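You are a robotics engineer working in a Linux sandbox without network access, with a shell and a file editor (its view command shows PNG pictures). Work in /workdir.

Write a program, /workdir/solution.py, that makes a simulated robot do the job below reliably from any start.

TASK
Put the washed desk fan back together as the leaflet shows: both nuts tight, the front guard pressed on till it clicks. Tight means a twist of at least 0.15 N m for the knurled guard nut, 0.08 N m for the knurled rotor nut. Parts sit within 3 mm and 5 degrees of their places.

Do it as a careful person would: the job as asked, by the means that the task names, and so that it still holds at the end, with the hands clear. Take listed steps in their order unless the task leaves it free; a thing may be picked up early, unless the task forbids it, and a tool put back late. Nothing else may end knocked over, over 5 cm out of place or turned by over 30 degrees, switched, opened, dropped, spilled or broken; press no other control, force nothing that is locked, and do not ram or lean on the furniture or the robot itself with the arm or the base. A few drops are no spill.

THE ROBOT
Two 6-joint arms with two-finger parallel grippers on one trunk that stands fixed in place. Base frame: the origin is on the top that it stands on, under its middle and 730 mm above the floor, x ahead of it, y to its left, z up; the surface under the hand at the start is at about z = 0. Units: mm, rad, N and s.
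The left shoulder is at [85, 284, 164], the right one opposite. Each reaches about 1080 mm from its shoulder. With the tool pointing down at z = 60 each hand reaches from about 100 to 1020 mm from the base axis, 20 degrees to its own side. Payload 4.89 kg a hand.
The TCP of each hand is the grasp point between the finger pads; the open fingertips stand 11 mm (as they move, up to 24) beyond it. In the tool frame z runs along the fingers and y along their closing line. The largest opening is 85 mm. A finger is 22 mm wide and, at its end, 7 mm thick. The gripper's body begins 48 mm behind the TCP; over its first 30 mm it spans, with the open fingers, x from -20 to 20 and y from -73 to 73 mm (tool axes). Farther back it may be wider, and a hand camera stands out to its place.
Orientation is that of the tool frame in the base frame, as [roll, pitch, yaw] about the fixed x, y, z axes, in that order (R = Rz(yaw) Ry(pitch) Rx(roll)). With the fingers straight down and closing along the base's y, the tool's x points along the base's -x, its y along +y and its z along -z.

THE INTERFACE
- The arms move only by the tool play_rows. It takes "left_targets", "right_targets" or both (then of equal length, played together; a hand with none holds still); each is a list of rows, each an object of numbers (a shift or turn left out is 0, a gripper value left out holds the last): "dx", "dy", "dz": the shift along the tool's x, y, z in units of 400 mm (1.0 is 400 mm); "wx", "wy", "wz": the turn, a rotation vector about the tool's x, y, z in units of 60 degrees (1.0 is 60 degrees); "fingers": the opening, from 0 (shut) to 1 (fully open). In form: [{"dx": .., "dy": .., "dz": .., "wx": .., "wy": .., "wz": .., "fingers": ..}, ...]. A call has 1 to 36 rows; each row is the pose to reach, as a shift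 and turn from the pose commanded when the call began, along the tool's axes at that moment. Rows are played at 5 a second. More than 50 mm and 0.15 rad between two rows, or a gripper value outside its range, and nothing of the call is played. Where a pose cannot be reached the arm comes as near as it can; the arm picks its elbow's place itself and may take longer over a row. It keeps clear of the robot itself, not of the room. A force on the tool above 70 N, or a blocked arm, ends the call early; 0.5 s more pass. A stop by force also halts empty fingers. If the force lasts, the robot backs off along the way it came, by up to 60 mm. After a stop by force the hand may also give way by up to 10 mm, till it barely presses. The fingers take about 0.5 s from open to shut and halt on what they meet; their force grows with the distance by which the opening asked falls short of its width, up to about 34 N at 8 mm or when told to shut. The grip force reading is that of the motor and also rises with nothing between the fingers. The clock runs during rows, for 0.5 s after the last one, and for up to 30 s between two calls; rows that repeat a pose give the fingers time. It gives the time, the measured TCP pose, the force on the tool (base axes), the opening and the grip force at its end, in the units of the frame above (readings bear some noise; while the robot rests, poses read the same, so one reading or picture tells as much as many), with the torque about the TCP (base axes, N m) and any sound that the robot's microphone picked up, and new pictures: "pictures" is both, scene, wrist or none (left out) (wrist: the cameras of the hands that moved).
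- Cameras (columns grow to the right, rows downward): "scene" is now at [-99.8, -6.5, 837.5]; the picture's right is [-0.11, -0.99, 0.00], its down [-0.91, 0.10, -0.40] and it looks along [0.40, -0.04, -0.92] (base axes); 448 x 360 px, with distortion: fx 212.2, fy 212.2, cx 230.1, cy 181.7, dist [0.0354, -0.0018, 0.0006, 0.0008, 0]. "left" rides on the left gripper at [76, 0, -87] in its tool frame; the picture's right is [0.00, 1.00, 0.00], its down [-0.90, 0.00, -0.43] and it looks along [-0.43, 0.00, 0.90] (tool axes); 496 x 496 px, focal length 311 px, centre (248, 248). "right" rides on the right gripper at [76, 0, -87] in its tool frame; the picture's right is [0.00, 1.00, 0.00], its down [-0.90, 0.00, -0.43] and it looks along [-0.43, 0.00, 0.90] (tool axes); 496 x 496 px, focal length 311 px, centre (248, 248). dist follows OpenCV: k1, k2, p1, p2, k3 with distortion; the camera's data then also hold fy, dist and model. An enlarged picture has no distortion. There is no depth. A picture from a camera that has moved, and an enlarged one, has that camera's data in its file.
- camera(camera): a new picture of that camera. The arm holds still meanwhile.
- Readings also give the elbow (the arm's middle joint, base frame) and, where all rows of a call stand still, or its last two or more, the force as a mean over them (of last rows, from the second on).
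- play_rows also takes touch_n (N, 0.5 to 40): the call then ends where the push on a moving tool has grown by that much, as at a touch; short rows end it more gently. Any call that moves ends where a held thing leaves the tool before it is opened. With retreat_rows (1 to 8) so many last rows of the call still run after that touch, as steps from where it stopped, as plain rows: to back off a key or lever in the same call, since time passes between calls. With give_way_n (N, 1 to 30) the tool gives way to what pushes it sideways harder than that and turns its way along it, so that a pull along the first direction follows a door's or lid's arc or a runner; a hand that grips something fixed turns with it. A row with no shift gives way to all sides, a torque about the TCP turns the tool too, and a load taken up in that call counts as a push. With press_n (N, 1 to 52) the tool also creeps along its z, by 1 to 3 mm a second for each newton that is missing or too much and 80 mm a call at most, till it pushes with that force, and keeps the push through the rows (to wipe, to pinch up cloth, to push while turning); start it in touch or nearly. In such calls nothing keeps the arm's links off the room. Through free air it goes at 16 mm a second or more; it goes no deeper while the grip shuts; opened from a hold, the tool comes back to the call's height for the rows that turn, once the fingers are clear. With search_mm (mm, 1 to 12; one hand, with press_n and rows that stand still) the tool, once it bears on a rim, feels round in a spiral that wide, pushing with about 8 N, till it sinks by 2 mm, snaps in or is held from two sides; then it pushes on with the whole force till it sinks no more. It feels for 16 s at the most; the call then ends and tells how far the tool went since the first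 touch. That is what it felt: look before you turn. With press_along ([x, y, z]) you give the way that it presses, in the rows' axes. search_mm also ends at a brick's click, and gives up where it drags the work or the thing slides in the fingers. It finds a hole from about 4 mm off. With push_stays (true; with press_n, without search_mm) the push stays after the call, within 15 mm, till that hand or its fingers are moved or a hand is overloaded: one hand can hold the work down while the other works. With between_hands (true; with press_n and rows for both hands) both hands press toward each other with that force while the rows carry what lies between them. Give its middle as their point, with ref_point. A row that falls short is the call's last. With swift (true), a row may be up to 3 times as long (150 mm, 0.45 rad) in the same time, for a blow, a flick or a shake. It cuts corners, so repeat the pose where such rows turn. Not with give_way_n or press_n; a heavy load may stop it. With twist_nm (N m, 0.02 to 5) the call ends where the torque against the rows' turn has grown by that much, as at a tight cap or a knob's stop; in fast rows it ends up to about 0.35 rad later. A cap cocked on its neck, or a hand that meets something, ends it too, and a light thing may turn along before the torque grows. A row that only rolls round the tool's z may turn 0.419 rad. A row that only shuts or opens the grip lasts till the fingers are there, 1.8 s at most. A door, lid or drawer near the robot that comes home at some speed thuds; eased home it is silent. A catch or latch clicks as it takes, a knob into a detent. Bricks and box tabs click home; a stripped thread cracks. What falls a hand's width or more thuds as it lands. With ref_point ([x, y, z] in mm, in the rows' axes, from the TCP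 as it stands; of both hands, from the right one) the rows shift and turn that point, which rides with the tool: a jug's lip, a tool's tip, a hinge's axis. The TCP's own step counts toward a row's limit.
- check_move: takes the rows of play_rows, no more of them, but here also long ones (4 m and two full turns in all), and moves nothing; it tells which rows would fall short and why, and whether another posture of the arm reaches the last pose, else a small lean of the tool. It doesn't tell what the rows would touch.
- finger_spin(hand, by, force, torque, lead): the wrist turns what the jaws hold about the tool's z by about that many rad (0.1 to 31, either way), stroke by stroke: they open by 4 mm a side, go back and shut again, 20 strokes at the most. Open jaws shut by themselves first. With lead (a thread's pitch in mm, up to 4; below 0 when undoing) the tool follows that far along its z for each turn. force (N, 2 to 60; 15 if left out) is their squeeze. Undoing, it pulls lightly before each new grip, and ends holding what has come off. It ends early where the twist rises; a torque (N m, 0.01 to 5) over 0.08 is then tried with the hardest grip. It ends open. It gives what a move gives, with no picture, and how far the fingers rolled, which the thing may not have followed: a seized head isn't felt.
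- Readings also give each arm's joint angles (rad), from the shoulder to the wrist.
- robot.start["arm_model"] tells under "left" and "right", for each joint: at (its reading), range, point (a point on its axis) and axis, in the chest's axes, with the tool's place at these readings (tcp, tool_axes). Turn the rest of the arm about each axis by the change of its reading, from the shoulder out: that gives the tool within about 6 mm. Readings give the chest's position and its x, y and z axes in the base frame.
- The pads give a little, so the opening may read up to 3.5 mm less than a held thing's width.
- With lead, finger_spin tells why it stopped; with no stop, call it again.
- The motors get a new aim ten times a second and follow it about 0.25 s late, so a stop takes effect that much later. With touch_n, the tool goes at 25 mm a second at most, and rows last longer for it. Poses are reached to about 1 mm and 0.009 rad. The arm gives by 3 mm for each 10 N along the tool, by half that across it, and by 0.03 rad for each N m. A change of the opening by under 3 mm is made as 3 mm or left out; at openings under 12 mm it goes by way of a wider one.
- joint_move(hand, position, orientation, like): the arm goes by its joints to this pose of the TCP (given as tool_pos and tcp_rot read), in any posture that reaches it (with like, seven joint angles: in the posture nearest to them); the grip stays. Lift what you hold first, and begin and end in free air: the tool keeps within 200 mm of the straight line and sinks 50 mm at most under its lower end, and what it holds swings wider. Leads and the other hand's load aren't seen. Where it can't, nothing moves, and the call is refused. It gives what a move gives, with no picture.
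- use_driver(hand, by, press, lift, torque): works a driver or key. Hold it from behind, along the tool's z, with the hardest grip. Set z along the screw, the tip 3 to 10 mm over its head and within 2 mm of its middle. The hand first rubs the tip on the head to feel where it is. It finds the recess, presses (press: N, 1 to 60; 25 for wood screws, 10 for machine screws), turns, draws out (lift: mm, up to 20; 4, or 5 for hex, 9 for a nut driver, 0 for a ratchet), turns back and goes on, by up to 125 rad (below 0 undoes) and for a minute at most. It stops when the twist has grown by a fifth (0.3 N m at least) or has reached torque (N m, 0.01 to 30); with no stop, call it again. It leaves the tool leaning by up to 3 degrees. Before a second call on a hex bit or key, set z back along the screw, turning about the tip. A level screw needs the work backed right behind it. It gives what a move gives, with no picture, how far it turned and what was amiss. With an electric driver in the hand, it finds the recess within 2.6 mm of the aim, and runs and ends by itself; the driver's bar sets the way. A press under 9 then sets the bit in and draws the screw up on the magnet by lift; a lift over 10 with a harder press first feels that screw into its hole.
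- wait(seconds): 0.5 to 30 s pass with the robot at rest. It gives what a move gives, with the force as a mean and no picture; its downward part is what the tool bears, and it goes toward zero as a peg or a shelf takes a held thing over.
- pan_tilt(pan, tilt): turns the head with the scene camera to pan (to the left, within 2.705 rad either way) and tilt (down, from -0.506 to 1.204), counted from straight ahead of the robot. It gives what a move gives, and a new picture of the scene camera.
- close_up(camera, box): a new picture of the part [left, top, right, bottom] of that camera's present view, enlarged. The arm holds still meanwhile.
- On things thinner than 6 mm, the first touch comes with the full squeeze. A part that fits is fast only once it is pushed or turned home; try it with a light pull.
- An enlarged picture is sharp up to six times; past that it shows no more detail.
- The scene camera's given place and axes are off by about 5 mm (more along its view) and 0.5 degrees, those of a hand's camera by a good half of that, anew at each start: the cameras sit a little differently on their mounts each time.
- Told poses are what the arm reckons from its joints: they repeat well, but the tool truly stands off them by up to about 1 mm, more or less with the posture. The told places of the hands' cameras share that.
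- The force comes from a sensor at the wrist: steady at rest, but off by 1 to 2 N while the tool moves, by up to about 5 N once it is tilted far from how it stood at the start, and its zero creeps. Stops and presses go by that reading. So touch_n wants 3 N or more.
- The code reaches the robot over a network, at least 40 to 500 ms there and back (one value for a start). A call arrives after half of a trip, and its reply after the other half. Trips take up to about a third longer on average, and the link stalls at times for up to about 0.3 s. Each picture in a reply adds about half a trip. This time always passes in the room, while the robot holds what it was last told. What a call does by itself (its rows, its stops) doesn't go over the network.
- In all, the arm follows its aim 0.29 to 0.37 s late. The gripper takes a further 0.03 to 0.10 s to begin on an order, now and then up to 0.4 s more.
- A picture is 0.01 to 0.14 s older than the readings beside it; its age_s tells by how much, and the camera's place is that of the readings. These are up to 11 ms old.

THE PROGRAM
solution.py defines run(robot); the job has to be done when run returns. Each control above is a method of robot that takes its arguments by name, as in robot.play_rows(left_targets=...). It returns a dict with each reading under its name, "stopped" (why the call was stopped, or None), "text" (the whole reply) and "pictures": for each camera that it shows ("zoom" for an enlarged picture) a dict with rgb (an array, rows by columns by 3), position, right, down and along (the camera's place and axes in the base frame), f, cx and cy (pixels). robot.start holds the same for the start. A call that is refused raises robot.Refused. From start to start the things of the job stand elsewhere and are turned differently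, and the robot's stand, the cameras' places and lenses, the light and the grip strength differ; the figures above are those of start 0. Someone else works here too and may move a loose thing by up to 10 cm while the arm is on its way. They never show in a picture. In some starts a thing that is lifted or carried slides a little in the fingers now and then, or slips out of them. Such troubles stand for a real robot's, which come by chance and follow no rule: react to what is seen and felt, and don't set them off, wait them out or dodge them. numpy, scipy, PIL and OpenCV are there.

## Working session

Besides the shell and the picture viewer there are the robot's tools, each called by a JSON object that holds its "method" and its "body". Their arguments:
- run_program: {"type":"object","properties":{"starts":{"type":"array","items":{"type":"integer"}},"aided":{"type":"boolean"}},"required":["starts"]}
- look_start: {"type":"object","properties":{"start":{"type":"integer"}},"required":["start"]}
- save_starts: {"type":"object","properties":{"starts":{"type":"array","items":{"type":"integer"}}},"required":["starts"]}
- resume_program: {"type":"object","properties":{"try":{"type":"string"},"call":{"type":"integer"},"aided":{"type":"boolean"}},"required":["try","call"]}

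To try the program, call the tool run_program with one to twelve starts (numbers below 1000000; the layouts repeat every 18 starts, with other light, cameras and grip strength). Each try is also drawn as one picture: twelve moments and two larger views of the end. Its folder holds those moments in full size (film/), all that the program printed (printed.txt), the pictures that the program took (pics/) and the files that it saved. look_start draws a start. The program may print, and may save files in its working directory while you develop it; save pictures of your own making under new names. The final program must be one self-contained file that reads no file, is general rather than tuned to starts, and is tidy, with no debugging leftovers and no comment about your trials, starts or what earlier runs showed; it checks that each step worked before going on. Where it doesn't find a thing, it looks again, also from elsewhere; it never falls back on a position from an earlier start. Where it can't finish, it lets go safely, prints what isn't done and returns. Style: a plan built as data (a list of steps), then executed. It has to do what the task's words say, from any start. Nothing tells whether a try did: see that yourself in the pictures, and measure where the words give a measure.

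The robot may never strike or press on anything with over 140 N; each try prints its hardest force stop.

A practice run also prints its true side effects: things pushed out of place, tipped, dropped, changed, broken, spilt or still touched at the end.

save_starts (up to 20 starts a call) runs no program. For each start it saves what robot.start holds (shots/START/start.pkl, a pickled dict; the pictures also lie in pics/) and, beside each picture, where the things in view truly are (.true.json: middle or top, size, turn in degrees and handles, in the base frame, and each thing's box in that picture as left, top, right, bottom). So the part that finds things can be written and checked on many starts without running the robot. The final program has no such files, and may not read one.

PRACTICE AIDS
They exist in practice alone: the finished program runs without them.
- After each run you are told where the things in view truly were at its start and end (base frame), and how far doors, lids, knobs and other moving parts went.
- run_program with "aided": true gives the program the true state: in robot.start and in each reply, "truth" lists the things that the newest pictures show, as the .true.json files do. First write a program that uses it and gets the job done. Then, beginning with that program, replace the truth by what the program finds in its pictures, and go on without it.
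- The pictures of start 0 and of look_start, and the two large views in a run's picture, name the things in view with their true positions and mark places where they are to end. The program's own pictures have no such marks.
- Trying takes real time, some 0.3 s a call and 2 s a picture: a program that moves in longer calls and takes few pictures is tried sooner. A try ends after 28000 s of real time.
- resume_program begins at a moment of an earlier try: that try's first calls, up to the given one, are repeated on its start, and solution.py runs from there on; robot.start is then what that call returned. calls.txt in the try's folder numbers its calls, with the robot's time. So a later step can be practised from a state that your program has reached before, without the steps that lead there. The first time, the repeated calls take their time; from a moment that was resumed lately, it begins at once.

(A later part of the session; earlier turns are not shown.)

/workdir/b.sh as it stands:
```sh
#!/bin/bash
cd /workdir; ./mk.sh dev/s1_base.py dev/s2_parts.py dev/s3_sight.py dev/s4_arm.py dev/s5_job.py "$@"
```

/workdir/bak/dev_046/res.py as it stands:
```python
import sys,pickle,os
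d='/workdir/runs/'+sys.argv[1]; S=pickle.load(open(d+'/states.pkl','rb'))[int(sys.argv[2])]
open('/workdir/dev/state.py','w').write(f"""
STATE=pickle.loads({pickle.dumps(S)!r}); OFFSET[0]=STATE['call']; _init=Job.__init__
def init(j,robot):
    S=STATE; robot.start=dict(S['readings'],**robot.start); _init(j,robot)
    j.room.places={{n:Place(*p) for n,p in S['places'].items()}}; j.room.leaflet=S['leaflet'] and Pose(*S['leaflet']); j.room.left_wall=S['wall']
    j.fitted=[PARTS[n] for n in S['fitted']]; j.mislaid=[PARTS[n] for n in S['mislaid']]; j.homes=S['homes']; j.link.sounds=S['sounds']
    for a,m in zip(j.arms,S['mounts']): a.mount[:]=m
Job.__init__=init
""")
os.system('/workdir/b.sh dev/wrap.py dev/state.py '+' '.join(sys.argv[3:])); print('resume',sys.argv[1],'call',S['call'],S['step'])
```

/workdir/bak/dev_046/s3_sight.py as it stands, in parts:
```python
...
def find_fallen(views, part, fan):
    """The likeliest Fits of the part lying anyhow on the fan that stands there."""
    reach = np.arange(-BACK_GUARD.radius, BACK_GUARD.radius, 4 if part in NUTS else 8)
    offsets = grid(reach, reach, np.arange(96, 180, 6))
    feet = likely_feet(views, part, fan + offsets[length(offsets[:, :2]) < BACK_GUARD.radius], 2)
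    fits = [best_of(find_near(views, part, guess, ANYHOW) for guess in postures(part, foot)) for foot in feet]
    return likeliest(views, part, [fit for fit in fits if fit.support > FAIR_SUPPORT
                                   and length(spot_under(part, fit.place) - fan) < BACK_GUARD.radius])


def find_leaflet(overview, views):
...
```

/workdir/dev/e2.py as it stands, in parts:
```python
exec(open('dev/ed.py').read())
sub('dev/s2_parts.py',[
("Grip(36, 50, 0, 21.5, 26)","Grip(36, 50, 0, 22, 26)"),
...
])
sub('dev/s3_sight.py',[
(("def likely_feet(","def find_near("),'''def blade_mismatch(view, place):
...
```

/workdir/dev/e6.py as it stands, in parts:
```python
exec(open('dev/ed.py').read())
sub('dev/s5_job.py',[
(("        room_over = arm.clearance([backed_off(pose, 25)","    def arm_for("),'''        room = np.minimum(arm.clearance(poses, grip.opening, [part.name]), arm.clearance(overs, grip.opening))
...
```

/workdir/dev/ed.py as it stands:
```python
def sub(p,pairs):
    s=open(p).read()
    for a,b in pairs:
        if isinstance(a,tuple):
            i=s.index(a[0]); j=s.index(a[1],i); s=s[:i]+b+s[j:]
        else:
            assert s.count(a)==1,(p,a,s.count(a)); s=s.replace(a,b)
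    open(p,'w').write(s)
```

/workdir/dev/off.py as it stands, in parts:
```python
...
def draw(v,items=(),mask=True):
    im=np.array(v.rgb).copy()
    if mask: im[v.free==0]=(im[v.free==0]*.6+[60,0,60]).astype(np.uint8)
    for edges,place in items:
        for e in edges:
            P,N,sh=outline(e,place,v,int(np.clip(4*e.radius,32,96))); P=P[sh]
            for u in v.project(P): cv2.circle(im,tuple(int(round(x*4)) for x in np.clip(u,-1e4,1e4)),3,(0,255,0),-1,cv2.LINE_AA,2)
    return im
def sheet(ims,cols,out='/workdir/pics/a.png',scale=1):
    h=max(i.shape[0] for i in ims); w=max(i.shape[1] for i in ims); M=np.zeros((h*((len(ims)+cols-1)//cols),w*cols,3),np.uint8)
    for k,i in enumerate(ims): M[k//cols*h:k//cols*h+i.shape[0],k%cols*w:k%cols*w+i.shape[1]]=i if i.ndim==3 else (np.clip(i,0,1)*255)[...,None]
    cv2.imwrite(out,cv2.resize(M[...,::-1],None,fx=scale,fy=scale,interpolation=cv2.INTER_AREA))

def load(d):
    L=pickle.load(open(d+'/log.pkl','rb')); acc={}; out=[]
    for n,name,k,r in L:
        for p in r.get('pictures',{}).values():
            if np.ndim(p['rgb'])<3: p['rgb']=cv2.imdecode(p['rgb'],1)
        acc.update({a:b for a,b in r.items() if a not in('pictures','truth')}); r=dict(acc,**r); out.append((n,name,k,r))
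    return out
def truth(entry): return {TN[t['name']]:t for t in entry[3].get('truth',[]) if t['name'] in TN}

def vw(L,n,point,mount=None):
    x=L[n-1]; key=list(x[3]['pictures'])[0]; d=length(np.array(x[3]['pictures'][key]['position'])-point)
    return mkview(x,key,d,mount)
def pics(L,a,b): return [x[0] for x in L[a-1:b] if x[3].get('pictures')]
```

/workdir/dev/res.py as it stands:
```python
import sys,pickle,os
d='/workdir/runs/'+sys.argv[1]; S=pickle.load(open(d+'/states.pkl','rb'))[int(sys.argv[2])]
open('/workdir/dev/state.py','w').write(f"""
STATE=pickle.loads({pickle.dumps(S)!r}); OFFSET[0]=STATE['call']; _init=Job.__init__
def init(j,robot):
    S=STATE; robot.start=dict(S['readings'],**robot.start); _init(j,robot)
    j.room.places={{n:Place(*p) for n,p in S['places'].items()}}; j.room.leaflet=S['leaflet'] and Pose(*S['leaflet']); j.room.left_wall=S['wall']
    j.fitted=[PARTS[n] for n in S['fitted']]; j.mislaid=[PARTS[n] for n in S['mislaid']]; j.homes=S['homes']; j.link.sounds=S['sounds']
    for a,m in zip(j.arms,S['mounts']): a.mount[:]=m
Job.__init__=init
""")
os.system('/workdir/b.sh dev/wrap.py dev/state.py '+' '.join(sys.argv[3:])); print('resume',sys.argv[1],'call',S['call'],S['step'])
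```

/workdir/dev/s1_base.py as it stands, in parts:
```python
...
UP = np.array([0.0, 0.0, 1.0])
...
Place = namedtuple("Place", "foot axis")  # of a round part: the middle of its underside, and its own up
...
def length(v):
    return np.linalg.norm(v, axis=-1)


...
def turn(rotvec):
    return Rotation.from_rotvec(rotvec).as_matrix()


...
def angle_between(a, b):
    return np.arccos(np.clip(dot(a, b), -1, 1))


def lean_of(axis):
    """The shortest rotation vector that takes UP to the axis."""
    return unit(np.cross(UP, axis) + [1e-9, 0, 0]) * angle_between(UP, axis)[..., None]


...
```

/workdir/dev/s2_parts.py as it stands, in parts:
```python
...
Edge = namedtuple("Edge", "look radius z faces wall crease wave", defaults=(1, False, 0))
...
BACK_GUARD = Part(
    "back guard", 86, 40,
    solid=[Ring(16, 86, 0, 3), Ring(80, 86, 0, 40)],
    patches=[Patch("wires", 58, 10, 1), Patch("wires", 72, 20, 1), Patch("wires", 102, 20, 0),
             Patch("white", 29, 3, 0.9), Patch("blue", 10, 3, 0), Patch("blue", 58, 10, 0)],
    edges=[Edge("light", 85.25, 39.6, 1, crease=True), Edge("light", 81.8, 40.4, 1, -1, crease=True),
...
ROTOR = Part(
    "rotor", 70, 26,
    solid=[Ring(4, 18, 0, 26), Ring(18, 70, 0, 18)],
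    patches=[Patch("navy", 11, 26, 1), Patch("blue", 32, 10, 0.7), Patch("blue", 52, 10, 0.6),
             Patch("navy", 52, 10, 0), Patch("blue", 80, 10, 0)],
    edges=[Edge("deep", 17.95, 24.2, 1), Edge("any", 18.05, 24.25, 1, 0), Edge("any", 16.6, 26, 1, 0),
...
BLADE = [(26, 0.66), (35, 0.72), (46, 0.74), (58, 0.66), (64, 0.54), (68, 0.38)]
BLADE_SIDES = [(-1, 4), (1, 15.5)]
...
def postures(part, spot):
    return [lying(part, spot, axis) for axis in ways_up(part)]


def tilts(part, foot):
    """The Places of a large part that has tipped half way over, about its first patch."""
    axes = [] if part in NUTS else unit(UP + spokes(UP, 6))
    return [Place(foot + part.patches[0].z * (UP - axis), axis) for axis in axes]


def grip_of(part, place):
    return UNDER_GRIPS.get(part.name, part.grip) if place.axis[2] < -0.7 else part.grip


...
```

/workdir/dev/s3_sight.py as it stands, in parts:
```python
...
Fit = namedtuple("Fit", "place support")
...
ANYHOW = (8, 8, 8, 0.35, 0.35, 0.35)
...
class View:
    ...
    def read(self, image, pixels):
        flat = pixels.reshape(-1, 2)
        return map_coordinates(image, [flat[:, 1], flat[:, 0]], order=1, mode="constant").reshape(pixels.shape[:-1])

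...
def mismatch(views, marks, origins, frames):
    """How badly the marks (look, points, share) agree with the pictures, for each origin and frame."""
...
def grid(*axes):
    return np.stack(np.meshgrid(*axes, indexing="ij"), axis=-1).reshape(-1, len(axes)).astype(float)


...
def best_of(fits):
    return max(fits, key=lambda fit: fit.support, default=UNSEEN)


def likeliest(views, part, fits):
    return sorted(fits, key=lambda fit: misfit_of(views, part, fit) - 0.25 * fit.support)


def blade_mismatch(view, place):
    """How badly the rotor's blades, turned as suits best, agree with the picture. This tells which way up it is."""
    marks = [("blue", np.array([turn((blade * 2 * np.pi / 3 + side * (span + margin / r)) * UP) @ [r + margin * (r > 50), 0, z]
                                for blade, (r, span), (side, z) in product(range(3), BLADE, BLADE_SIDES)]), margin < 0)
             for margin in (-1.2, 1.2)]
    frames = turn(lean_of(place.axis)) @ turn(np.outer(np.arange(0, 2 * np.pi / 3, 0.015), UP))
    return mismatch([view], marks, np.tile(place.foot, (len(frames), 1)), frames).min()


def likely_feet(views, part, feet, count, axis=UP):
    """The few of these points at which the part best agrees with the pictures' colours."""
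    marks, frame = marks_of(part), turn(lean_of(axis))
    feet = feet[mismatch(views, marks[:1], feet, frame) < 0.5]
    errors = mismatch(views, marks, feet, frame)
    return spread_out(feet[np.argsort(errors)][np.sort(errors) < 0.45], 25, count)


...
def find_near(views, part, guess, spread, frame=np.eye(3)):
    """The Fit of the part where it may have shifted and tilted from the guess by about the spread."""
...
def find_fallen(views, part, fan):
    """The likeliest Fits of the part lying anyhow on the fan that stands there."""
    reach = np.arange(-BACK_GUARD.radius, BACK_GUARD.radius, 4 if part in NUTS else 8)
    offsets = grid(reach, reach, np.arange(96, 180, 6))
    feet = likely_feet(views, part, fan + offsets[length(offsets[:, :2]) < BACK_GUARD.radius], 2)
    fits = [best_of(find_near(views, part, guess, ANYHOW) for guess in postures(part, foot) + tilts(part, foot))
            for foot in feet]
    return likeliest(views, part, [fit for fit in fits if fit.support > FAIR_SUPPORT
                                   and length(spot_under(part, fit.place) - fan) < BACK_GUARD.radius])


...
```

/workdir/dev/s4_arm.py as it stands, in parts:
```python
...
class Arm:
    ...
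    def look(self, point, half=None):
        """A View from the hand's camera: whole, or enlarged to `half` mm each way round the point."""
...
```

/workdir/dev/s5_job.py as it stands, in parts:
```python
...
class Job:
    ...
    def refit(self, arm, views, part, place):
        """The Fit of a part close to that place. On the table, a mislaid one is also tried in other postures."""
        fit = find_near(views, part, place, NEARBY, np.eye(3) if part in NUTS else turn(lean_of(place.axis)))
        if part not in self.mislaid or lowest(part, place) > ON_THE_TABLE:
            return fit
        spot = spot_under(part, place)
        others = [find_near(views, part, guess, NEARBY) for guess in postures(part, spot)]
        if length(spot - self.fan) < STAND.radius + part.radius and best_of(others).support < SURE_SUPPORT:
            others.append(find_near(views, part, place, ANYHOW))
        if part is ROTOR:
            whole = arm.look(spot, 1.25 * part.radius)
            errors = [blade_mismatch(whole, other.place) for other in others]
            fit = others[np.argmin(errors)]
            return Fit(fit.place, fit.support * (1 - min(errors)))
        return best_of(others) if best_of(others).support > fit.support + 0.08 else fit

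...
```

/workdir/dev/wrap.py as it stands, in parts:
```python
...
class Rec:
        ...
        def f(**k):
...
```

View /workdir/runs/046_start72/film.png

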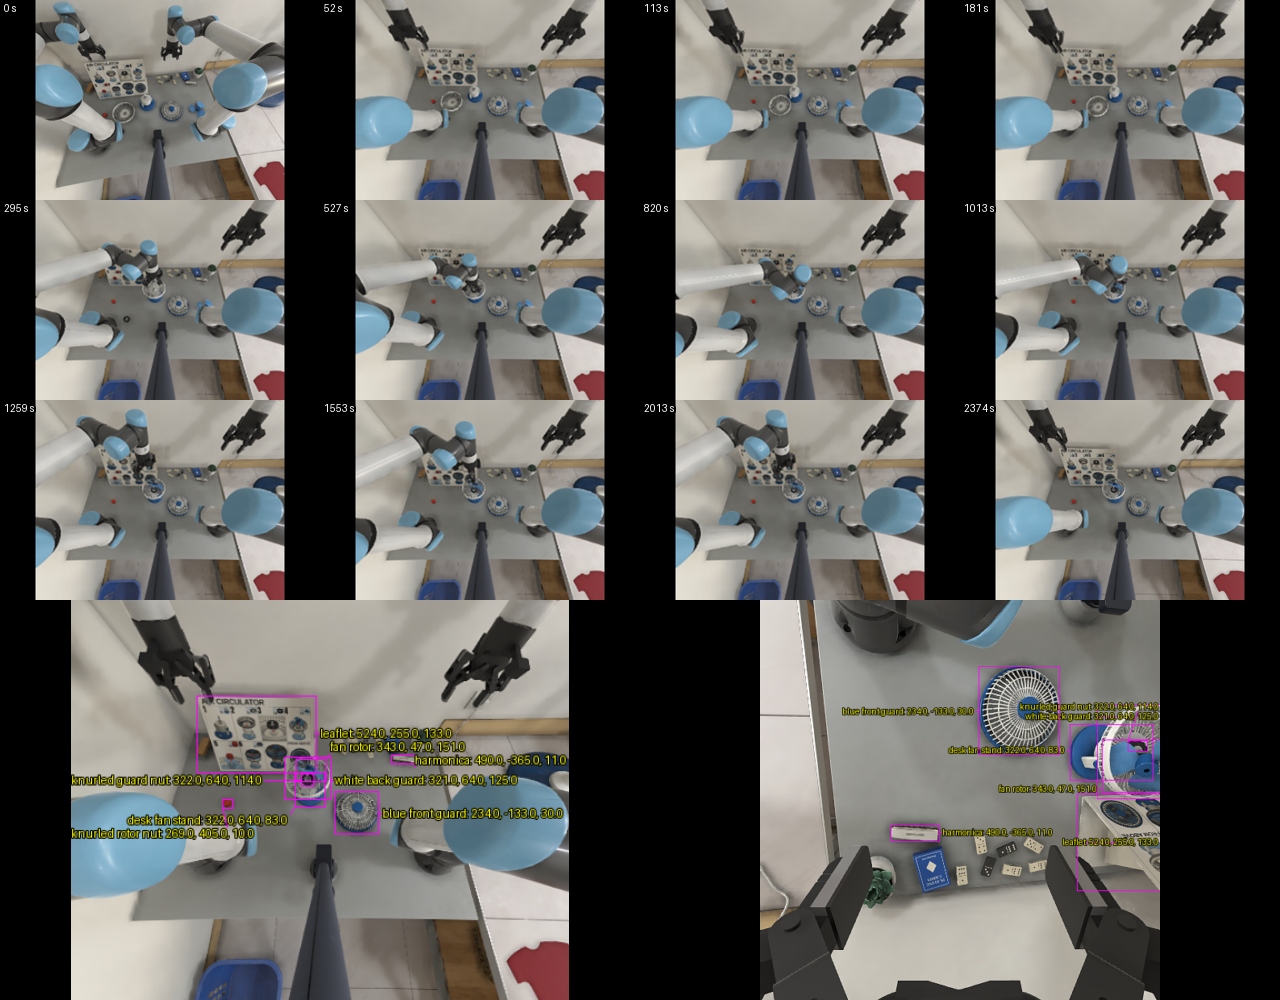

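```bash
cd /workdir; ls -la runs/046_start72 | head -12; ls runs/046_start72/pics | head -40; head -c 600 runs/046_start72/pics/$(ls runs/046_start72/pics | grep json | sed -n 20p); sed -n 400,420p runs/046_start72/calls.txt | cut -c1-150
```

```text
total 50884
drwxr-xr-x   4 agent agent     4096 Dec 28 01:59 .
drwxr-xr-x 132 agent agent     4096 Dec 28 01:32 ..
-rw-r--r--   1 agent agent    34135 Jan  1  1970 calls.txt
drwxr-xr-x   2 agent agent     4096 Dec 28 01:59 film
-rw-r--r--   1 agent agent  1148404 Jan  1  1970 film.png
-rw-r--r--   1 agent agent 50563929 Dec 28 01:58 log.pkl
drwxr-xr-x   2 agent agent    36864 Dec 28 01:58 pics
-rw-r--r--   1 agent agent      816 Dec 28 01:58 printed.txt
-rw-r--r--   1 agent agent    99182 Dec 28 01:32 solution.py
-rw-r--r--   1 agent agent    40406 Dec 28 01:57 states.pkl
-rw-r--r--   1 agent agent   146348 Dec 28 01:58 trace.txt
1000_zoom.json
1000_zoom.png
1004_zoom.json
1004_zoom.png
1008_zoom.json
1008_zoom.png
1011_zoom.json
1011_zoom.png
1014_zoom.json
1014_zoom.png
1019_zoom.json
1019_zoom.png
1022_zoom.json
1022_zoom.png
1025_zoom.json
1025_zoom.png
1028_zoom.json
1028_zoom.png
1031_zoom.json
1031_zoom.png
1034_zoom.json
1034_zoom.png
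1045_left.json
1045_left.png
1046_right.json
1046_right.png
1047_zoom.json
1047_zoom.png
1048_zoom.json
1048_zoom.png
1049_zoom.json
1049_zoom.png
1050_zoom.json
1050_zoom.png
1051_zoom.json
1051_zoom.png
1052_zoom.json
1052_zoom.png
1053_zoom.json
1053_zoom.png
{"position": [318.1, -370.6, 541.9], "right": [0.0018, 0.9803, 0.1976], "down": [0.9812, -0.0398, 0.1886], "along": [0.1928, 0.1936, -0.962], "f": 1879.6, "cx": 399.2, "cy": -260.1, "age_s": 0.045}400 754.0 s close_up
401 754.7 s close_up
402 755.6 s close_up
403 756.0 s close_up
404 756.9 s check_move
405 762.7 s play_rows
406 764.6 s play_rows
407 764.9 s close_up
408 765.3 s check_move
409 769.0 s play_rows
410 769.3 s close_up
411 769.7 s check_move
412 773.4 s play_rows
413 773.7 s close_up
414 774.2 s check_move
415 778.0 s play_rows
416 778.2 s close_up
417 797.8 s play_rows
418 798.2 s check_move
419 804.0 s play_rows
420 805.3 s play_rows
```

```bash
cd /workdir; cat > /tmp/e.py <<'E'
exec(open('dev/ed.py').read())
sub('dev/s3_sight.py',[(("def blade_mismatch(view, place):","def likely_feet"),'''def blade_mismatch(views, place):
    """How badly the rotor's blades, turned as suits best, agree with the pictures."""
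    def border(margin):
        return np.array([turn((blade * 2 * np.pi / 3 + side * (span + margin / r)) * UP) @ [r + margin * (r > 50), 0, z]
                         for blade, (r, span), (side, z) in product(range(3), BLADE, BLADE_SIDES)])

    marks = [("blue", border(-1.2), 1), ("blue", border(1.2), 0)]
    frames = turn(lean_of(place.axis)) @ turn(np.outer(np.arange(0, 2 * np.pi / 3, 0.015), UP))
    return mismatch(views, marks, np.tile(place.foot, (len(frames), 1)), frames).min()


def best_by_blades(views, fits):
    """The Fit of the rotor that its blades bear out best. Its hub alone does not tell which way up it is."""
    errors = [blade_mismatch(views, fit.place) for fit in fits]
    place, support = fits[np.argmin(errors)]
    return Fit(place, support * (1 - min(errors)))


''')])
sub('dev/s5_job.py',[(("            whole = arm.look(spot, 1.25 * part.radius)","        return best_of(others) if"),'''            return best_by_blades([arm.look(spot, 1.25 * part.radius)], others)
''')])
E
python3 /tmp/e.py
cat > dev/t67.py <<'E'
exec(open('/workdir/dev/off.py').read())
LL={}
for run,a,b,part in (('046_start72',25,37,ROTOR),('046_start72',94,106,ROTOR),('046_start72',478,490,ROTOR),('035_start78',322,334,ROTOR)):
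    L=LL.get(run) or load('/workdir/runs/'+run); LL[run]=L; T={}
    for e in L[:b]: T.update(truth(e))
    fan=np.array(T['stand']['centre'][:2]+[0.])
    views=[vw(L,n,fan+120*UP) for n in pics(L,a,b)]
    print(run,len(views),T[part.name]['centre'],T[part.name]['tilt'])
    reach = np.arange(-BACK_GUARD.radius, BACK_GUARD.radius, 8)
    offsets = grid(reach, reach, np.arange(96, 180, 6))
    feet = likely_feet(views, part, fan + offsets[length(offsets[:, :2]) < BACK_GUARD.radius], 2)
    d=lambda f:(f.place.foot.round(),round(np.degrees(angle_between(f.place.axis,UP))),round(f.support,2),round(blade_mismatch(views,f.place),2))
    for foot in feet:
        t=time.time(); F=[find_near(views,part,g,ANYHOW) for g in postures(part,foot)+tilts(part,foot)]
        print(' ',foot,[d(f) for f in F],time.time()-t)
        p=best_of(F).place; print('   twin',d(find_near(views,part,Place(p.foot+part.height*p.axis,-p.axis),ANYHOW)))
    if a==25: sheet([draw(v) for v in views],4,scale=.7)
E
OMP_NUM_THREADS=1 OPENBLAS_NUM_THREADS=1 python3 dev/t67.py | sed 's/np.float64//g; s/array//g'
```

```text
046_start72 4 [344.0, 48.0, 152.0] 50
  [348.  50. 108.] [(([337.,  60., 134.]), 33, np.float32(0.34), (0.45)), (([360.,  52., 151.]), 142, np.float32(0.33), (0.46)), (([335.,  59., 128.]), 34, np.float32(0.32), (0.44)), (([337.,  60., 132.]), 33, np.float32(0.35), (0.46)), (([339.,  58., 129.]), 27, np.float32(0.33), (0.46)), (([337.,  60., 132.]), 32, np.float32(0.34), (0.45)), (([337.,  61., 134.]), 33, np.float32(0.33), (0.45)), (([337.,  60., 133.]), 33, np.float32(0.34), (0.45))] 8.269782781600952
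   twin (([358.,  51., 161.]), 129, np.float32(0.41), (0.44))
  [340.  58. 132.] [(([337.,  60., 133.]), 34, np.float32(0.36), (0.46)), (([358.,  52., 161.]), 132, np.float32(0.4), (0.45)), (([337.,  61., 134.]), 34, np.float32(0.34), (0.45)), (([337.,  60., 134.]), 32, np.float32(0.34), (0.46)), (([355.,  50., 140.]), 41, np.float32(0.3), (0.46)), (([337.,  60., 133.]), 34, np.float32(0.35), (0.45)), (([337.,  60., 134.]), 33, np.float32(0.34), (0.45)), (([337.,  61., 135.]), 34, np.float32(0.33), (0.45))] 8.367108345031738
   twin (([342.,  60., 143.]), 47, np.float32(0.38), (0.45))
046_start72 4 [344.0, 48.0, 152.0] 50
  [348.  50. 108.] [(([337.,  60., 132.]), 34, np.float32(0.33), (0.45)), (([360.,  54., 150.]), 146, np.float32(0.33), (0.47)), (([336.,  61., 133.]), 36, np.float32(0.33), (0.43)), (([346.,  32., 120.]), 43, np.float32(0.27), (0.48)), (([336.,  61., 134.]), 35, np.float32(0.32), (0.45)), (([337.,  61., 135.]), 35, np.float32(0.31), (0.45)), (([336.,  61., 134.]), 36, np.float32(0.33), (0.44)), (([331.,  58., 117.]), 43, np.float32(0.32), (0.48))] 8.390218496322632
   twin (([358.,  51., 161.]), 130, np.float32(0.43), (0.44))
  [340.  58. 132.] [(([340.,  57., 131.]), 3, np.float32(0.31), (0.48)), (([357.,  51., 162.]), 133, np.float32(0.37), (0.44)), (([336.,  62., 136.]), 36, np.float32(0.32), (0.45)), (([342.,  43., 139.]), 39, np.float32(0.29), (0.48)), (([357.,  51., 139.]), 43, np.float32(0.27), (0.47)), (([337.,  62., 136.]), 35, np.float32(0.31), (0.45)), (([336.,  61., 134.]), 35, np.float32(0.34), (0.45)), (([336.,  62., 136.]), 36, np.float32(0.31), (0.45))] 8.524767637252808
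   twin (([342.,  60., 144.]), 46, np.float32(0.39), (0.44))
046_start72 4 [343.0, 47.0, 151.0] 52
  [348.  50. 108.] [(([337.,  60., 134.]), 35, np.float32(0.31), (0.46)), (([359.,  50., 152.]), 144, np.float32(0.33), (0.47)), (([333.,  41., 116.]), 43, np.float32(0.28), (0.47)), (([346.,  33., 116.]), 42, np.float32(0.27), (0.48)), (([362.,  41., 116.]), 42, np.float32(0.29), (0.48)), (([337.,  60., 132.]), 36, np.float32(0.33), (0.45)), (([337.,  60., 134.]), 39, np.float32(0.32), (0.45)), (([330.,  57., 120.]), 45, np.float32(0.32), (0.46))] 8.33904242515564
   twin (([347.,  49., 153.]), 140, np.float32(0.33), (0.45))
  [340.  58. 132.] [(([336.,  61., 135.]), 38, np.float32(0.32), (0.45)), (([357.,  49., 160.]), 134, np.float32(0.38), (0.45)), (([335.,  62., 139.]), 42, np.float32(0.37), (0.44)), (([336.,  61., 136.]), 37, np.float32(0.31), (0.45)), (([357.,  51., 139.]), 43, np.float32(0.27), (0.47)), (([337.,  60., 134.]), 36, np.float32(0.33), (0.46)), (([335.,  62., 139.]), 41, np.float32(0.36), (0.44)), (([336.,  62., 138.]), 41, np.float32(0.33), (0.44))] 8.225474834442139
   twin (([341.,  60., 144.]), 49, np.float32(0.38), (0.45))
035_start78 4 [228.0, -30.0, 171.0] 54
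  [233. -25. 144.] [(([232., -26., 147.]), 3, np.float32(0.3), (0.45)), (([236., -40., 175.]), 126, np.float32(0.37), (0.43)), (([220., -33., 152.]), 37, np.float32(0.26), (0.47)), (([230., -41., 163.]), 53, np.float32(0.32), (0.47)), (([229., -17., 150.]), 24, np.float32(0.27), (0.46)), (([230., -21., 158.]), 48, np.float32(0.32), (0.4)), (([230., -21., 159.]), 50, np.float32(0.37), (0.36)), (([231., -21., 159.]), 50, np.float32(0.33), (0.37))] 8.38050627708435
   twin (([231., -21., 160.]), 53, np.float32(0.47), (0.39))
  [233. -33. 114.] [(([235., -22., 142.]), 34, np.float32(0.28), (0.45)), (([233., -19., 159.]), 141, np.float32(0.27), (0.46)), (([216., -42., 126.]), 48, np.float32(0.27), (0.47)), (([236., -21., 137.]), 33, np.float32(0.26), (0.45)), (([241., -25., 129.]), 22, np.float32(0.28), (0.47)), (([233., -20., 141.]), 38, np.float32(0.27), (0.44)), (([233., -14., 122.]), 44, np.float32(0.24), (0.47)), (([231., -21., 144.]), 39, np.float32(0.29), (0.43))] 8.015532493591309
   twin (([237., -40., 175.]), 126, np.float32(0.37), (0.43))
```

View /workdir/pics/a.png

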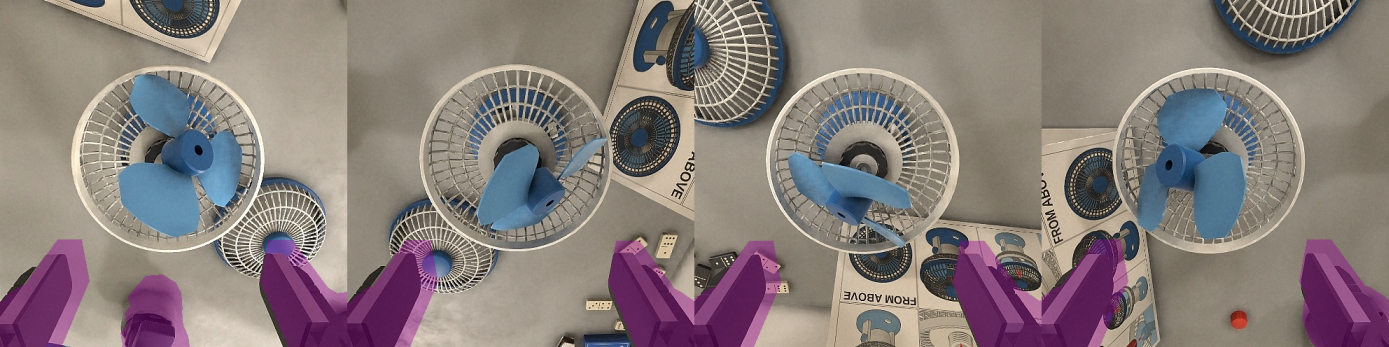

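```bash
cd /workdir; python3 - <<'E'
s=open('dev/t67.py').read()
s=s.replace("views=[vw(L,n,fan+120*UP) for n in pics(L,a,b)]","M=pickle.load(open('/workdir/runs/'+run+'/states.pkl','rb'))[-1]['mounts']; views=[vw(L,n,fan+120*UP,M[int(fan[1]<0)]) for n in pics(L,a,b)]")
s=s.replace("if a==25: sheet([draw(v) for v in views],4,scale=.7)","")
s=s.replace("d=lambda f:(f.place.foot.round(),round(np.degrees(angle_between(f.place.axis,UP))),round(f.support,2),round(blade_mismatch(views,f.place),2))","d=lambda f:f'{f.place.foot.round()} {np.degrees(angle_between(f.place.axis,UP)):.0f} s{f.support:.2f} b{blade_mismatch(views,f.place):.2f}'")
open('dev/t67.py','w').write(s)
E
OMP_NUM_THREADS=1 OPENBLAS_NUM_THREADS=1 python3 dev/t67.py | sed 's/np.float64//g; s/array//g'
```

```text
046_start72 4 [344.0, 48.0, 152.0] 50
  [340.  58. 132.] ['[339.  62. 140.] 41 s0.34 b0.42', '[353.  49. 163.] 138 s0.39 b0.43', '[337.  60. 143.] 43 s0.43 b0.37', '[332.  63. 131.] 29 s0.31 b0.45', '[353.  51. 148.] 55 s0.38 b0.46', '[333.  64. 132.] 31 s0.32 b0.46', '[338.  61. 142.] 42 s0.39 b0.40', '[338.  61. 142.] 43 s0.39 b0.40'] 7.798615217208862
   twin [353.  50. 164.] 133 s0.51 b0.43
  [340.  50. 108.] ['[339.  63. 137.] 39 s0.34 b0.43', '[352.  50. 159.] 136 s0.36 b0.44', '[338.  61. 141.] 43 s0.36 b0.39', '[335.  64. 127.] 27 s0.29 b0.45', '[335.  64. 127.] 26 s0.29 b0.45', '[339.  62. 139.] 41 s0.32 b0.42', '[338.  61. 141.] 41 s0.37 b0.41', '[339.  63. 138.] 42 s0.35 b0.42'] 7.6939756870269775
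   twin [353.  50. 164.] 133 s0.53 b0.43
046_start72 4 [344.0, 48.0, 152.0] 50
  [340.  58. 132.] ['[339.  62. 140.] 40 s0.38 b0.41', '[353.  50. 164.] 133 s0.50 b0.43', '[323.  53. 139.] 48 s0.28 b0.46', '[339.  62. 140.] 40 s0.37 b0.41', '[352.  50. 146.] 55 s0.35 b0.47', '[341.  61. 137.] 24 s0.40 b0.45', '[338.  62. 141.] 43 s0.39 b0.41', '[340.  61. 139.] 29 s0.42 b0.44'] 8.052969217300415
   twin [336.  60. 147.] 49 s0.68 b0.29
  [340.  50. 108.] ['[339.  62. 140.] 41 s0.37 b0.41', '[353.  49. 162.] 137 s0.38 b0.43', '[334.  61. 124.] 24 s0.30 b0.46', '[333.  61. 127.] 20 s0.30 b0.46', '[354.  51. 142.] 58 s0.32 b0.46', '[341.  62. 137.] 34 s0.35 b0.43', '[341.  62. 137.] 33 s0.36 b0.43', '[339.  62. 138.] 40 s0.35 b0.43'] 7.951047420501709
   twin [336.  60. 147.] 49 s0.67 b0.28
046_start72 4 [343.0, 47.0, 151.0] 52
  [340.  58. 126.] ['[341.  58. 126.] 1 s0.30 b0.48', '[352.  47. 162.] 135 s0.39 b0.44', '[324.  52. 132.] 46 s0.31 b0.46', '[329.  62. 133.] 34 s0.33 b0.46', '[355.  49. 133.] 42 s0.30 b0.46', '[330.  62. 133.] 34 s0.33 b0.45', '[331.  65. 138.] 37 s0.34 b0.46', '[323.  66. 133.] 49 s0.31 b0.47'] 7.642815351486206
   twin [336.  60. 147.] 51 s0.68 b0.30
  [348.  50. 102.] ['[341.  65. 126.] 41 s0.32 b0.46', '[362.  45. 142.] 135 s0.31 b0.47', '[340.  64. 129.] 44 s0.31 b0.44', '[348.  31. 110.] 46 s0.24 b0.48', '[365.  41. 107.] 45 s0.25 b0.48', '[338.  61. 124.] 32 s0.29 b0.46', '[349.  68. 111.] 43 s0.24 b0.47', '[340.  63. 127.] 41 s0.29 b0.45'] 7.865523099899292
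   twin [351.  47. 162.] 131 s0.45 b0.45
035_start78 4 [228.0, -30.0, 171.0] 54
  [233. -33. 126.] ['[232. -20. 147.] 41 s0.30 b0.44', '[233. -22. 170.] 155 s0.31 b0.47', '[230. -20. 148.] 42 s0.29 b0.43', '[233. -50. 133.] 37 s0.24 b0.47', '[232. -20. 147.] 40 s0.30 b0.44', '[231. -21. 158.] 47 s0.42 b0.38', '[231. -20. 162.] 54 s0.73 b0.26', '[231. -21. 162.] 53 s0.63 b0.25'] 8.187036037445068
   twin [237. -39. 177.] 126 s0.64 b0.44
  [233. -25. 150.] ['[231. -21. 162.] 53 s0.64 b0.25', '[237. -39. 177.] 126 s0.64 b0.44', '[227. -40. 166.] 54 s0.38 b0.47', '[229. -39. 161.] 53 s0.34 b0.47', '[228. -16. 155.] 29 s0.29 b0.46', '[231. -21. 162.] 52 s0.59 b0.25', '[231. -21. 162.] 54 s0.74 b0.26', '[231. -21. 157.] 47 s0.35 b0.39'] 8.45168924331665
   twin [237. -39. 177.] 126 s0.64 b0.44
```

```bash
cd /workdir; cat > /tmp/e.py <<'E'
exec(open('dev/ed.py').read())
sub('dev/s2_parts.py',[(("def tilts(part, foot):","def grip_of"),'''def turned_over(part, place):
    return Place(place.foot + part.height * place.axis, -place.axis)


''')])
sub('dev/s3_sight.py',[(("def best_by_blades","def likely_feet"),''),
(("    fits = [best_of(find_near(views, part, guess, ANYHOW) for guess in postures","    return likeliest(views, part, [fit for fit in fits if fit.support > FAIR"),
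'''    fits = [best_of(find_near(views, part, guess, ANYHOW) for guess in postures(part, foot)) for foot in feet]
    for _ in range(2 if part is ROTOR else 0):
        fits = [min((find_near(views, part, guess, ANYHOW) for guess in (place, turned_over(part, place))),
                    key=lambda fit: blade_mismatch(views, fit.place)) for place, _ in fits]
'''),
('''    """How badly the rotor's blades, turned as suits best, agree with the pictures."""
''','''    """How badly the rotor's blades, turned as suits best, agree with the pictures.

    Its hub looks much the same from both ends; the blades tell which way up it is.
    """
''')])
sub('dev/s5_job.py',[('''            return best_by_blades([arm.look(spot, 1.25 * part.radius)], others)
''','''            whole = [arm.look(spot, 1.25 * part.radius)]
            errors = [blade_mismatch(whole, other.place) for other in others]
            fit = others[np.argmin(errors)]
            return Fit(fit.place, fit.support * (1 - min(errors)))
''')])
E
python3 /tmp/e.py
cat > dev/t67.py <<'E'
exec(open('/workdir/dev/off.py').read())
LL={}
for run,b,part in [('046_start72',b,ROTOR) for b in (37,106,172,240,423,490,572,961)]+[('035_start78',334,ROTOR)]:
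    L=LL.get(run) or load('/workdir/runs/'+run); LL[run]=L; T={}
    for e in L[:b]: T.update(truth(e))
    fan=np.array(T['stand']['centre'][:2]+[0.])
    M=pickle.load(open('/workdir/runs/'+run+'/states.pkl','rb'))[-1]['mounts']; views=[vw(L,n,fan+120*UP,M[int(fan[1]<0)]) for n in pics(L,b-12,b)]
    d=lambda f:f'{f.place.foot.round()} {np.degrees(angle_between(f.place.axis,UP)):.0f} s{f.support:.2f} b{blade_mismatch(views,f.place):.2f}'
    t=time.time(); print(run,len(views),T[part.name]['centre'],T[part.name]['tilt'],[d(f) for f in find_fallen(views,part,fan)],round(time.time()-t))
E
OMP_NUM_THREADS=1 OPENBLAS_NUM_THREADS=1 python3 dev/t67.py
```

```text
046_start72 4 [344.0, 48.0, 152.0] 50 ['[336.  60. 147.] 49 s0.67 b0.28', '[336.  60. 147.] 49 s0.67 b0.28'] 12
046_start72 4 [344.0, 48.0, 152.0] 50 ['[336.  60. 147.] 49 s0.68 b0.28', '[336.  60. 147.] 49 s0.68 b0.28'] 12
046_start72 4 [344.0, 48.0, 152.0] 50 ['[336.  60. 147.] 49 s0.67 b0.27', '[336.  60. 147.] 49 s0.67 b0.27'] 12
046_start72 4 [344.0, 48.0, 152.0] 50 ['[336.  60. 146.] 49 s0.67 b0.28', '[336.  60. 146.] 49 s0.67 b0.29'] 12
046_start72 4 [343.0, 47.0, 151.0] 52 ['[336.  60. 146.] 51 s0.66 b0.30', '[336.  60. 146.] 51 s0.66 b0.30'] 12
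046_start72 4 [343.0, 47.0, 151.0] 52 ['[336.  60. 147.] 51 s0.68 b0.30', '[335.  60. 147.] 52 s0.69 b0.30'] 13
046_start72 4 [343.0, 47.0, 151.0] 52 ['[336.  60. 147.] 51 s0.67 b0.30', '[336.  60. 147.] 51 s0.66 b0.30'] 13
046_start72 4 [343.0, 47.0, 151.0] 52 ['[336.  60. 146.] 51 s0.68 b0.31'] 12
035_start78 4 [228.0, -30.0, 171.0] 54 ['[231. -20. 162.] 54 s0.76 b0.27'] 12
```

```bash
cd /workdir; python3 dev/res.py 035_start72 6
```

```text
resume 035_start72 call 379 rotor
```

{"method": "resume_program", "body": {"try": "035_start72", "call": 379, "aided": true}}

```text
start 72: the program ran to its end; ended at 1414 s after 330 calls; force stops 0; side effects: none; picture: runs/047_start72/film.png
truly, at the start (base frame, mm): desk fan stand middle [326.0, 62.0, 83.0], turned 120.0 degrees; white back guard middle [265.0, 250.0, 20.0], turned -90.0 degrees; fan rotor middle [215.0, -360.0, 13.0], turned -164.0 degrees; knurled guard nut middle [119.0, 276.0, 7.0], turned -124.0 degrees; knurled rotor nut middle [269.0, 405.0, 10.0], turned 94.0 degrees; blue front guard middle [234.0, -133.0, 30.0], turned -90.0 degrees; leaflet middle [524.0, 255.0, 133.0], turned -90.0 degrees; domino middle [550.0, -150.0, 4.0], turned -69.0 degrees; domino middle [530.0, -215.0, 4.0], turned 10.0 degrees; domino middle [590.0, -195.0, 4.0], turned -20.0 degrees; domino middle [605.0, -135.0, 4.0], turned -104.0 degrees; domino middle [545.0, -80.0, 4.0], turned -122.0 degrees; domino middle [600.0, -65.0, 4.0], turned -82.0 degrees; domino middle [605.0, -260.0, 4.0], turned 5.0 degrees; pack of cards middle [580.0, -330.0, 10.0], turned -78.0 degrees; nail brush middle [545.0, 555.0, 17.0], turned -10.0 degrees
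truly, at the end (base frame, mm): desk fan stand middle [321.0, 65.0, 83.0], turned 120.0 degrees; white back guard middle [320.0, 65.0, 125.0], turned -156.0 degrees; fan rotor middle [318.0, 59.0, 140.0], turned -107.0 degrees; knurled guard nut middle [321.0, 65.0, 114.0], turned -109.0 degrees; knurled rotor nut middle [321.0, 65.0, 163.0], turned -61.0 degrees; blue front guard middle [320.0, 65.0, 168.0], turned -76.0 degrees; leaflet middle [524.0, 255.0, 133.0], turned -90.0 degrees; harmonica middle [490.0, -365.0, 11.0], turned -98.0 degrees
rotor nut: the rotor nut left the fingers
front guard: the front guard left the fingers
The fan is together.
sim time 1413.6 calls 330
```

```bash
cd /workdir; ./b.sh; awk 'length>120{print FILENAME":"FNR": "length": "$0}' dev/s[1-5]_*.py; cat > dev/lint.py <<'E'
import ast,collections,re
src=open('/workdir/solution.py').read(); t=ast.parse(src)
words=collections.Counter(re.findall(r'[A-Za-z_]\w*',re.sub(r'#.*|""".*?"""','',src)))
loads=collections.Counter()
for n in ast.walk(t):
    if isinstance(n,ast.Name) and isinstance(n.ctx,ast.Load): loads[n.id]+=1
    if isinstance(n,ast.Attribute) and isinstance(n.ctx,ast.Load): loads[n.attr]+=1
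for n in ast.walk(t):
    if isinstance(n,(ast.FunctionDef,ast.ClassDef)) and not loads[n.name] and not n.name.startswith('__'): print('unused def',n.name)
    if isinstance(n,ast.Name) and isinstance(n.ctx,ast.Store) and not loads[n.id] and n.id!='_': print('unused',n.id,n.lineno)
    if isinstance(n,ast.Attribute) and isinstance(n.ctx,ast.Store) and not loads[n.attr]: print('unused attr',n.attr)
    if isinstance(n,ast.alias) and not loads[n.asname or n.name]: print('unused import',n.name)
    if isinstance(n,ast.FunctionDef):
        L={m.id for m in ast.walk(n) if isinstance(m,ast.Name) and isinstance(m.ctx,ast.Load)}
        for a in n.args.args:
            if a.arg not in L and a.arg!='self': print('unused arg',n.name,a.arg)
        for m in ast.walk(n):
            if isinstance(m,ast.Name) and isinstance(m.ctx,ast.Store) and m.id not in L and m.id!='_': print('unused local',n.name,m.id)
import builtins
defined={n.id for n in ast.walk(t) if isinstance(n,ast.Name) and isinstance(n.ctx,ast.Store)}|{n.name for n in ast.walk(t) if isinstance(n,(ast.FunctionDef,ast.ClassDef,ast.ExceptHandler))}|{a.asname or a.name for a in ast.walk(t) if isinstance(a,ast.alias)}|{a.arg for a in ast.walk(t) if isinstance(a,ast.arg)}|set(dir(builtins))
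print('undefined',{n.id for n in ast.walk(t) if isinstance(n,ast.Name)}-defined)
print('long',[k+1 for k,l in enumerate(src.split('\n')) if len(l)>120], 'lines',src.count('\n'))
E
python3 dev/lint.py; cat dev/dry.py
```

```text
dev/s2_parts.py:43: 121:            Edge("any", 14.85, 13, 1, 0, wave=0.5), Edge("any", 15.6, 0, -1, -1, crease=True), Edge("any", 24, 0, -1, 0)],
dev/s5_job.py:73: 122:         """Finds the fan and the loose parts, looking from elsewhere if need be. Tells whether the step's part is seen."""
unused def run
undefined set()
long [142, 1078] lines 1562
exec(open('/workdir/dev/off.py').read())
from multiprocessing import Pool
LAY=pickle.load(open('/workdir/dev/layouts.pkl','rb'))
def dry(args):
    lay,seed=args; rnd=np.random.default_rng(seed*100+lay); D=LAY[lay]; log=[]
    r=Rb(); r.start=pickle.load(open(f'/workdir/shots/{lay}/start.pkl','rb')); job=Job(r); R=job.link.readings
    job.room.leaflet=Pose(*D['leaflet']); job.room.left_wall=D['wall']
    job.room.places={n:Place(f.copy(),UP) for n,f in D['places'].items()}
    if seed:
        for n in rnd.permutation(list(PARTS)[1:])[:3]:
            for _ in range(30):
                f=job.room.places[n].foot+np.r_[rnd.uniform(-75,75,2),0]
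                if job.room.gap(skin(PARTS[n],Place(f,UP)),[n]).min()>3 and min(length(f[:2]-a.shoulder[:2]) for a in job.arms)>80+PARTS[n].radius and length(f[:2])>60+PARTS[n].radius: job.room.places[n]=Place(f,UP); break
    def play(self,poses,opening=None,**o):
        R[self.name+'_tool_pos']=poses[-1].at; R[self.name+'_tcp_rot']=Rotation.from_matrix(poses[-1].axes).as_euler('xyz')
        if opening is not None: R[self.name+'_opening']=opening or cur[0].grip.width
        return False
    Arm.play=play; Arm.can_follow=lambda s,p:True; Arm.views_of=lambda s,p,pl:[1]; Arm.look=lambda s,*a:1; Arm.measure_load=lambda s:None; Arm.press=lambda s,**k:None
    Job.look_again=lambda s,*a:0
    G=globals(); G['find_near']=lambda v,p,g,*a:Fit(g,1); G['fit_edges']=lambda v,e,g,*a,**k:Fit(g,1); G['mismatch']=lambda v,m,o,f:0*o[:,0]
    Job.survey=lambda s,step:bool(s.go_and_look(LOOKOUTS[0]))
    Job.lower=lambda s,a,p:a.slide(a.bringing(s.fan+p.rest*UP)) or True
    det=DET
    def detours(self,f,l,c):
        t=time.process_time(); got=False
        for x in det(self,f,l,c): got=True; log.append(f'detour{len(x)}({time.process_time()-t:.0f}s)'); yield x
        log.append(f'nodetour({time.process_time()-t:.0f}s)')
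    Arm.detours=detours
    def trav(self,goals,opening=None):
        try: return TRAV(self,goals,opening)
        except NoWay: log.append(f'NOWAY[{self.name} {self.pose.at.round()}->{goals[0][0].at.round() if goals else None}]'); raise
    Arm.travel=trav
    cur=[None]; t=time.process_time()
    def fasten(job,arm,step): job.release(arm,step.part,Place(job.fan+step.part.seat*UP,UP))
    for step in PLAN:
        cur[0]=step.part; log.append('|'+step.part.name[:7])
        try: job.attempt(step._replace(fasten=fasten))
        except Trouble as e: log.append('FAIL '+str(e)); break
    job.let_go()
    return f'{lay} {seed} cpu{time.process_time()-t:.0f} '+' '.join(log)
DET=Arm.detours; TRAV=Arm.travel
if __name__=='__main__':
    seeds=eval(sys.argv[1]); lays=eval(sys.argv[2]) if len(sys.argv)>2 else sorted(LAY)
    with Pool(os.cpu_count()) as p:
        for l in p.imap(dry,[(l,s) for s in seeds for l in lays]):
            if len(sys.argv)>3 or 'NOWAY' in l or 'FAIL' in l or 'detour' in l: print(l,flush=True)
```

```bash
cd /workdir; cat > /tmp/e.py <<'E'
exec(open('dev/ed.py').read())
sub('dev/s2_parts.py',[('''Edge("any", 15.6, 0, -1, -1, crease=True), Edge("any", 24, 0, -1, 0)],''','''Edge("any", 15.6, 0, -1, -1, crease=True),
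           Edge("any", 24, 0, -1, 0)],''')])
sub('dev/s5_job.py',[('''"""Finds the fan and the loose parts, looking from elsewhere if need be. Tells whether the step's part is seen."""''','''"""Finds the fan and the loose parts, from elsewhere if need be. Tells whether the step's part is seen."""''')])
E
python3 /tmp/e.py; ./b.sh; python3 dev/lint.py; nproc; time OMP_NUM_THREADS=1 OPENBLAS_NUM_THREADS=1 timeout 550 python3 dev/dry.py [0,1]
```

```text
unused def run
undefined set()
long [] lines 1563
2
4 0 cpu7 |back gu detour7(0s) |guard n detour7(0s) |rotor |rotor n |front g
6 0 cpu5 |back gu |guard n detour7(0s) |rotor |rotor n |front g
8 0 cpu3 |back gu detour8(0s) |guard n |rotor |rotor n |front g
14 0 cpu3 |back gu detour8(0s) |guard n |rotor |rotor n |front g
4 1 cpu5 |back gu |guard n detour7(0s) |rotor |rotor n |front g
6 1 cpu6 |back gu |guard n detour8(0s) detour6(0s) |rotor |rotor n detour7(0s) |front g
8 1 cpu4 |back gu detour8(0s) |guard n |rotor |rotor n |front g
14 1 cpu3 |back gu detour8(0s) |guard n |rotor |rotor n |front g
real	1m2.191s
user	2m1.103s
sys	0m0.422s
```

```bash
cd /workdir; ./b.sh; cp solution.py bak/solution_048.py; mkdir -p bak/048; cp dev/s[1-5]_*.py bak/048/
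```

```text
(no output)
```

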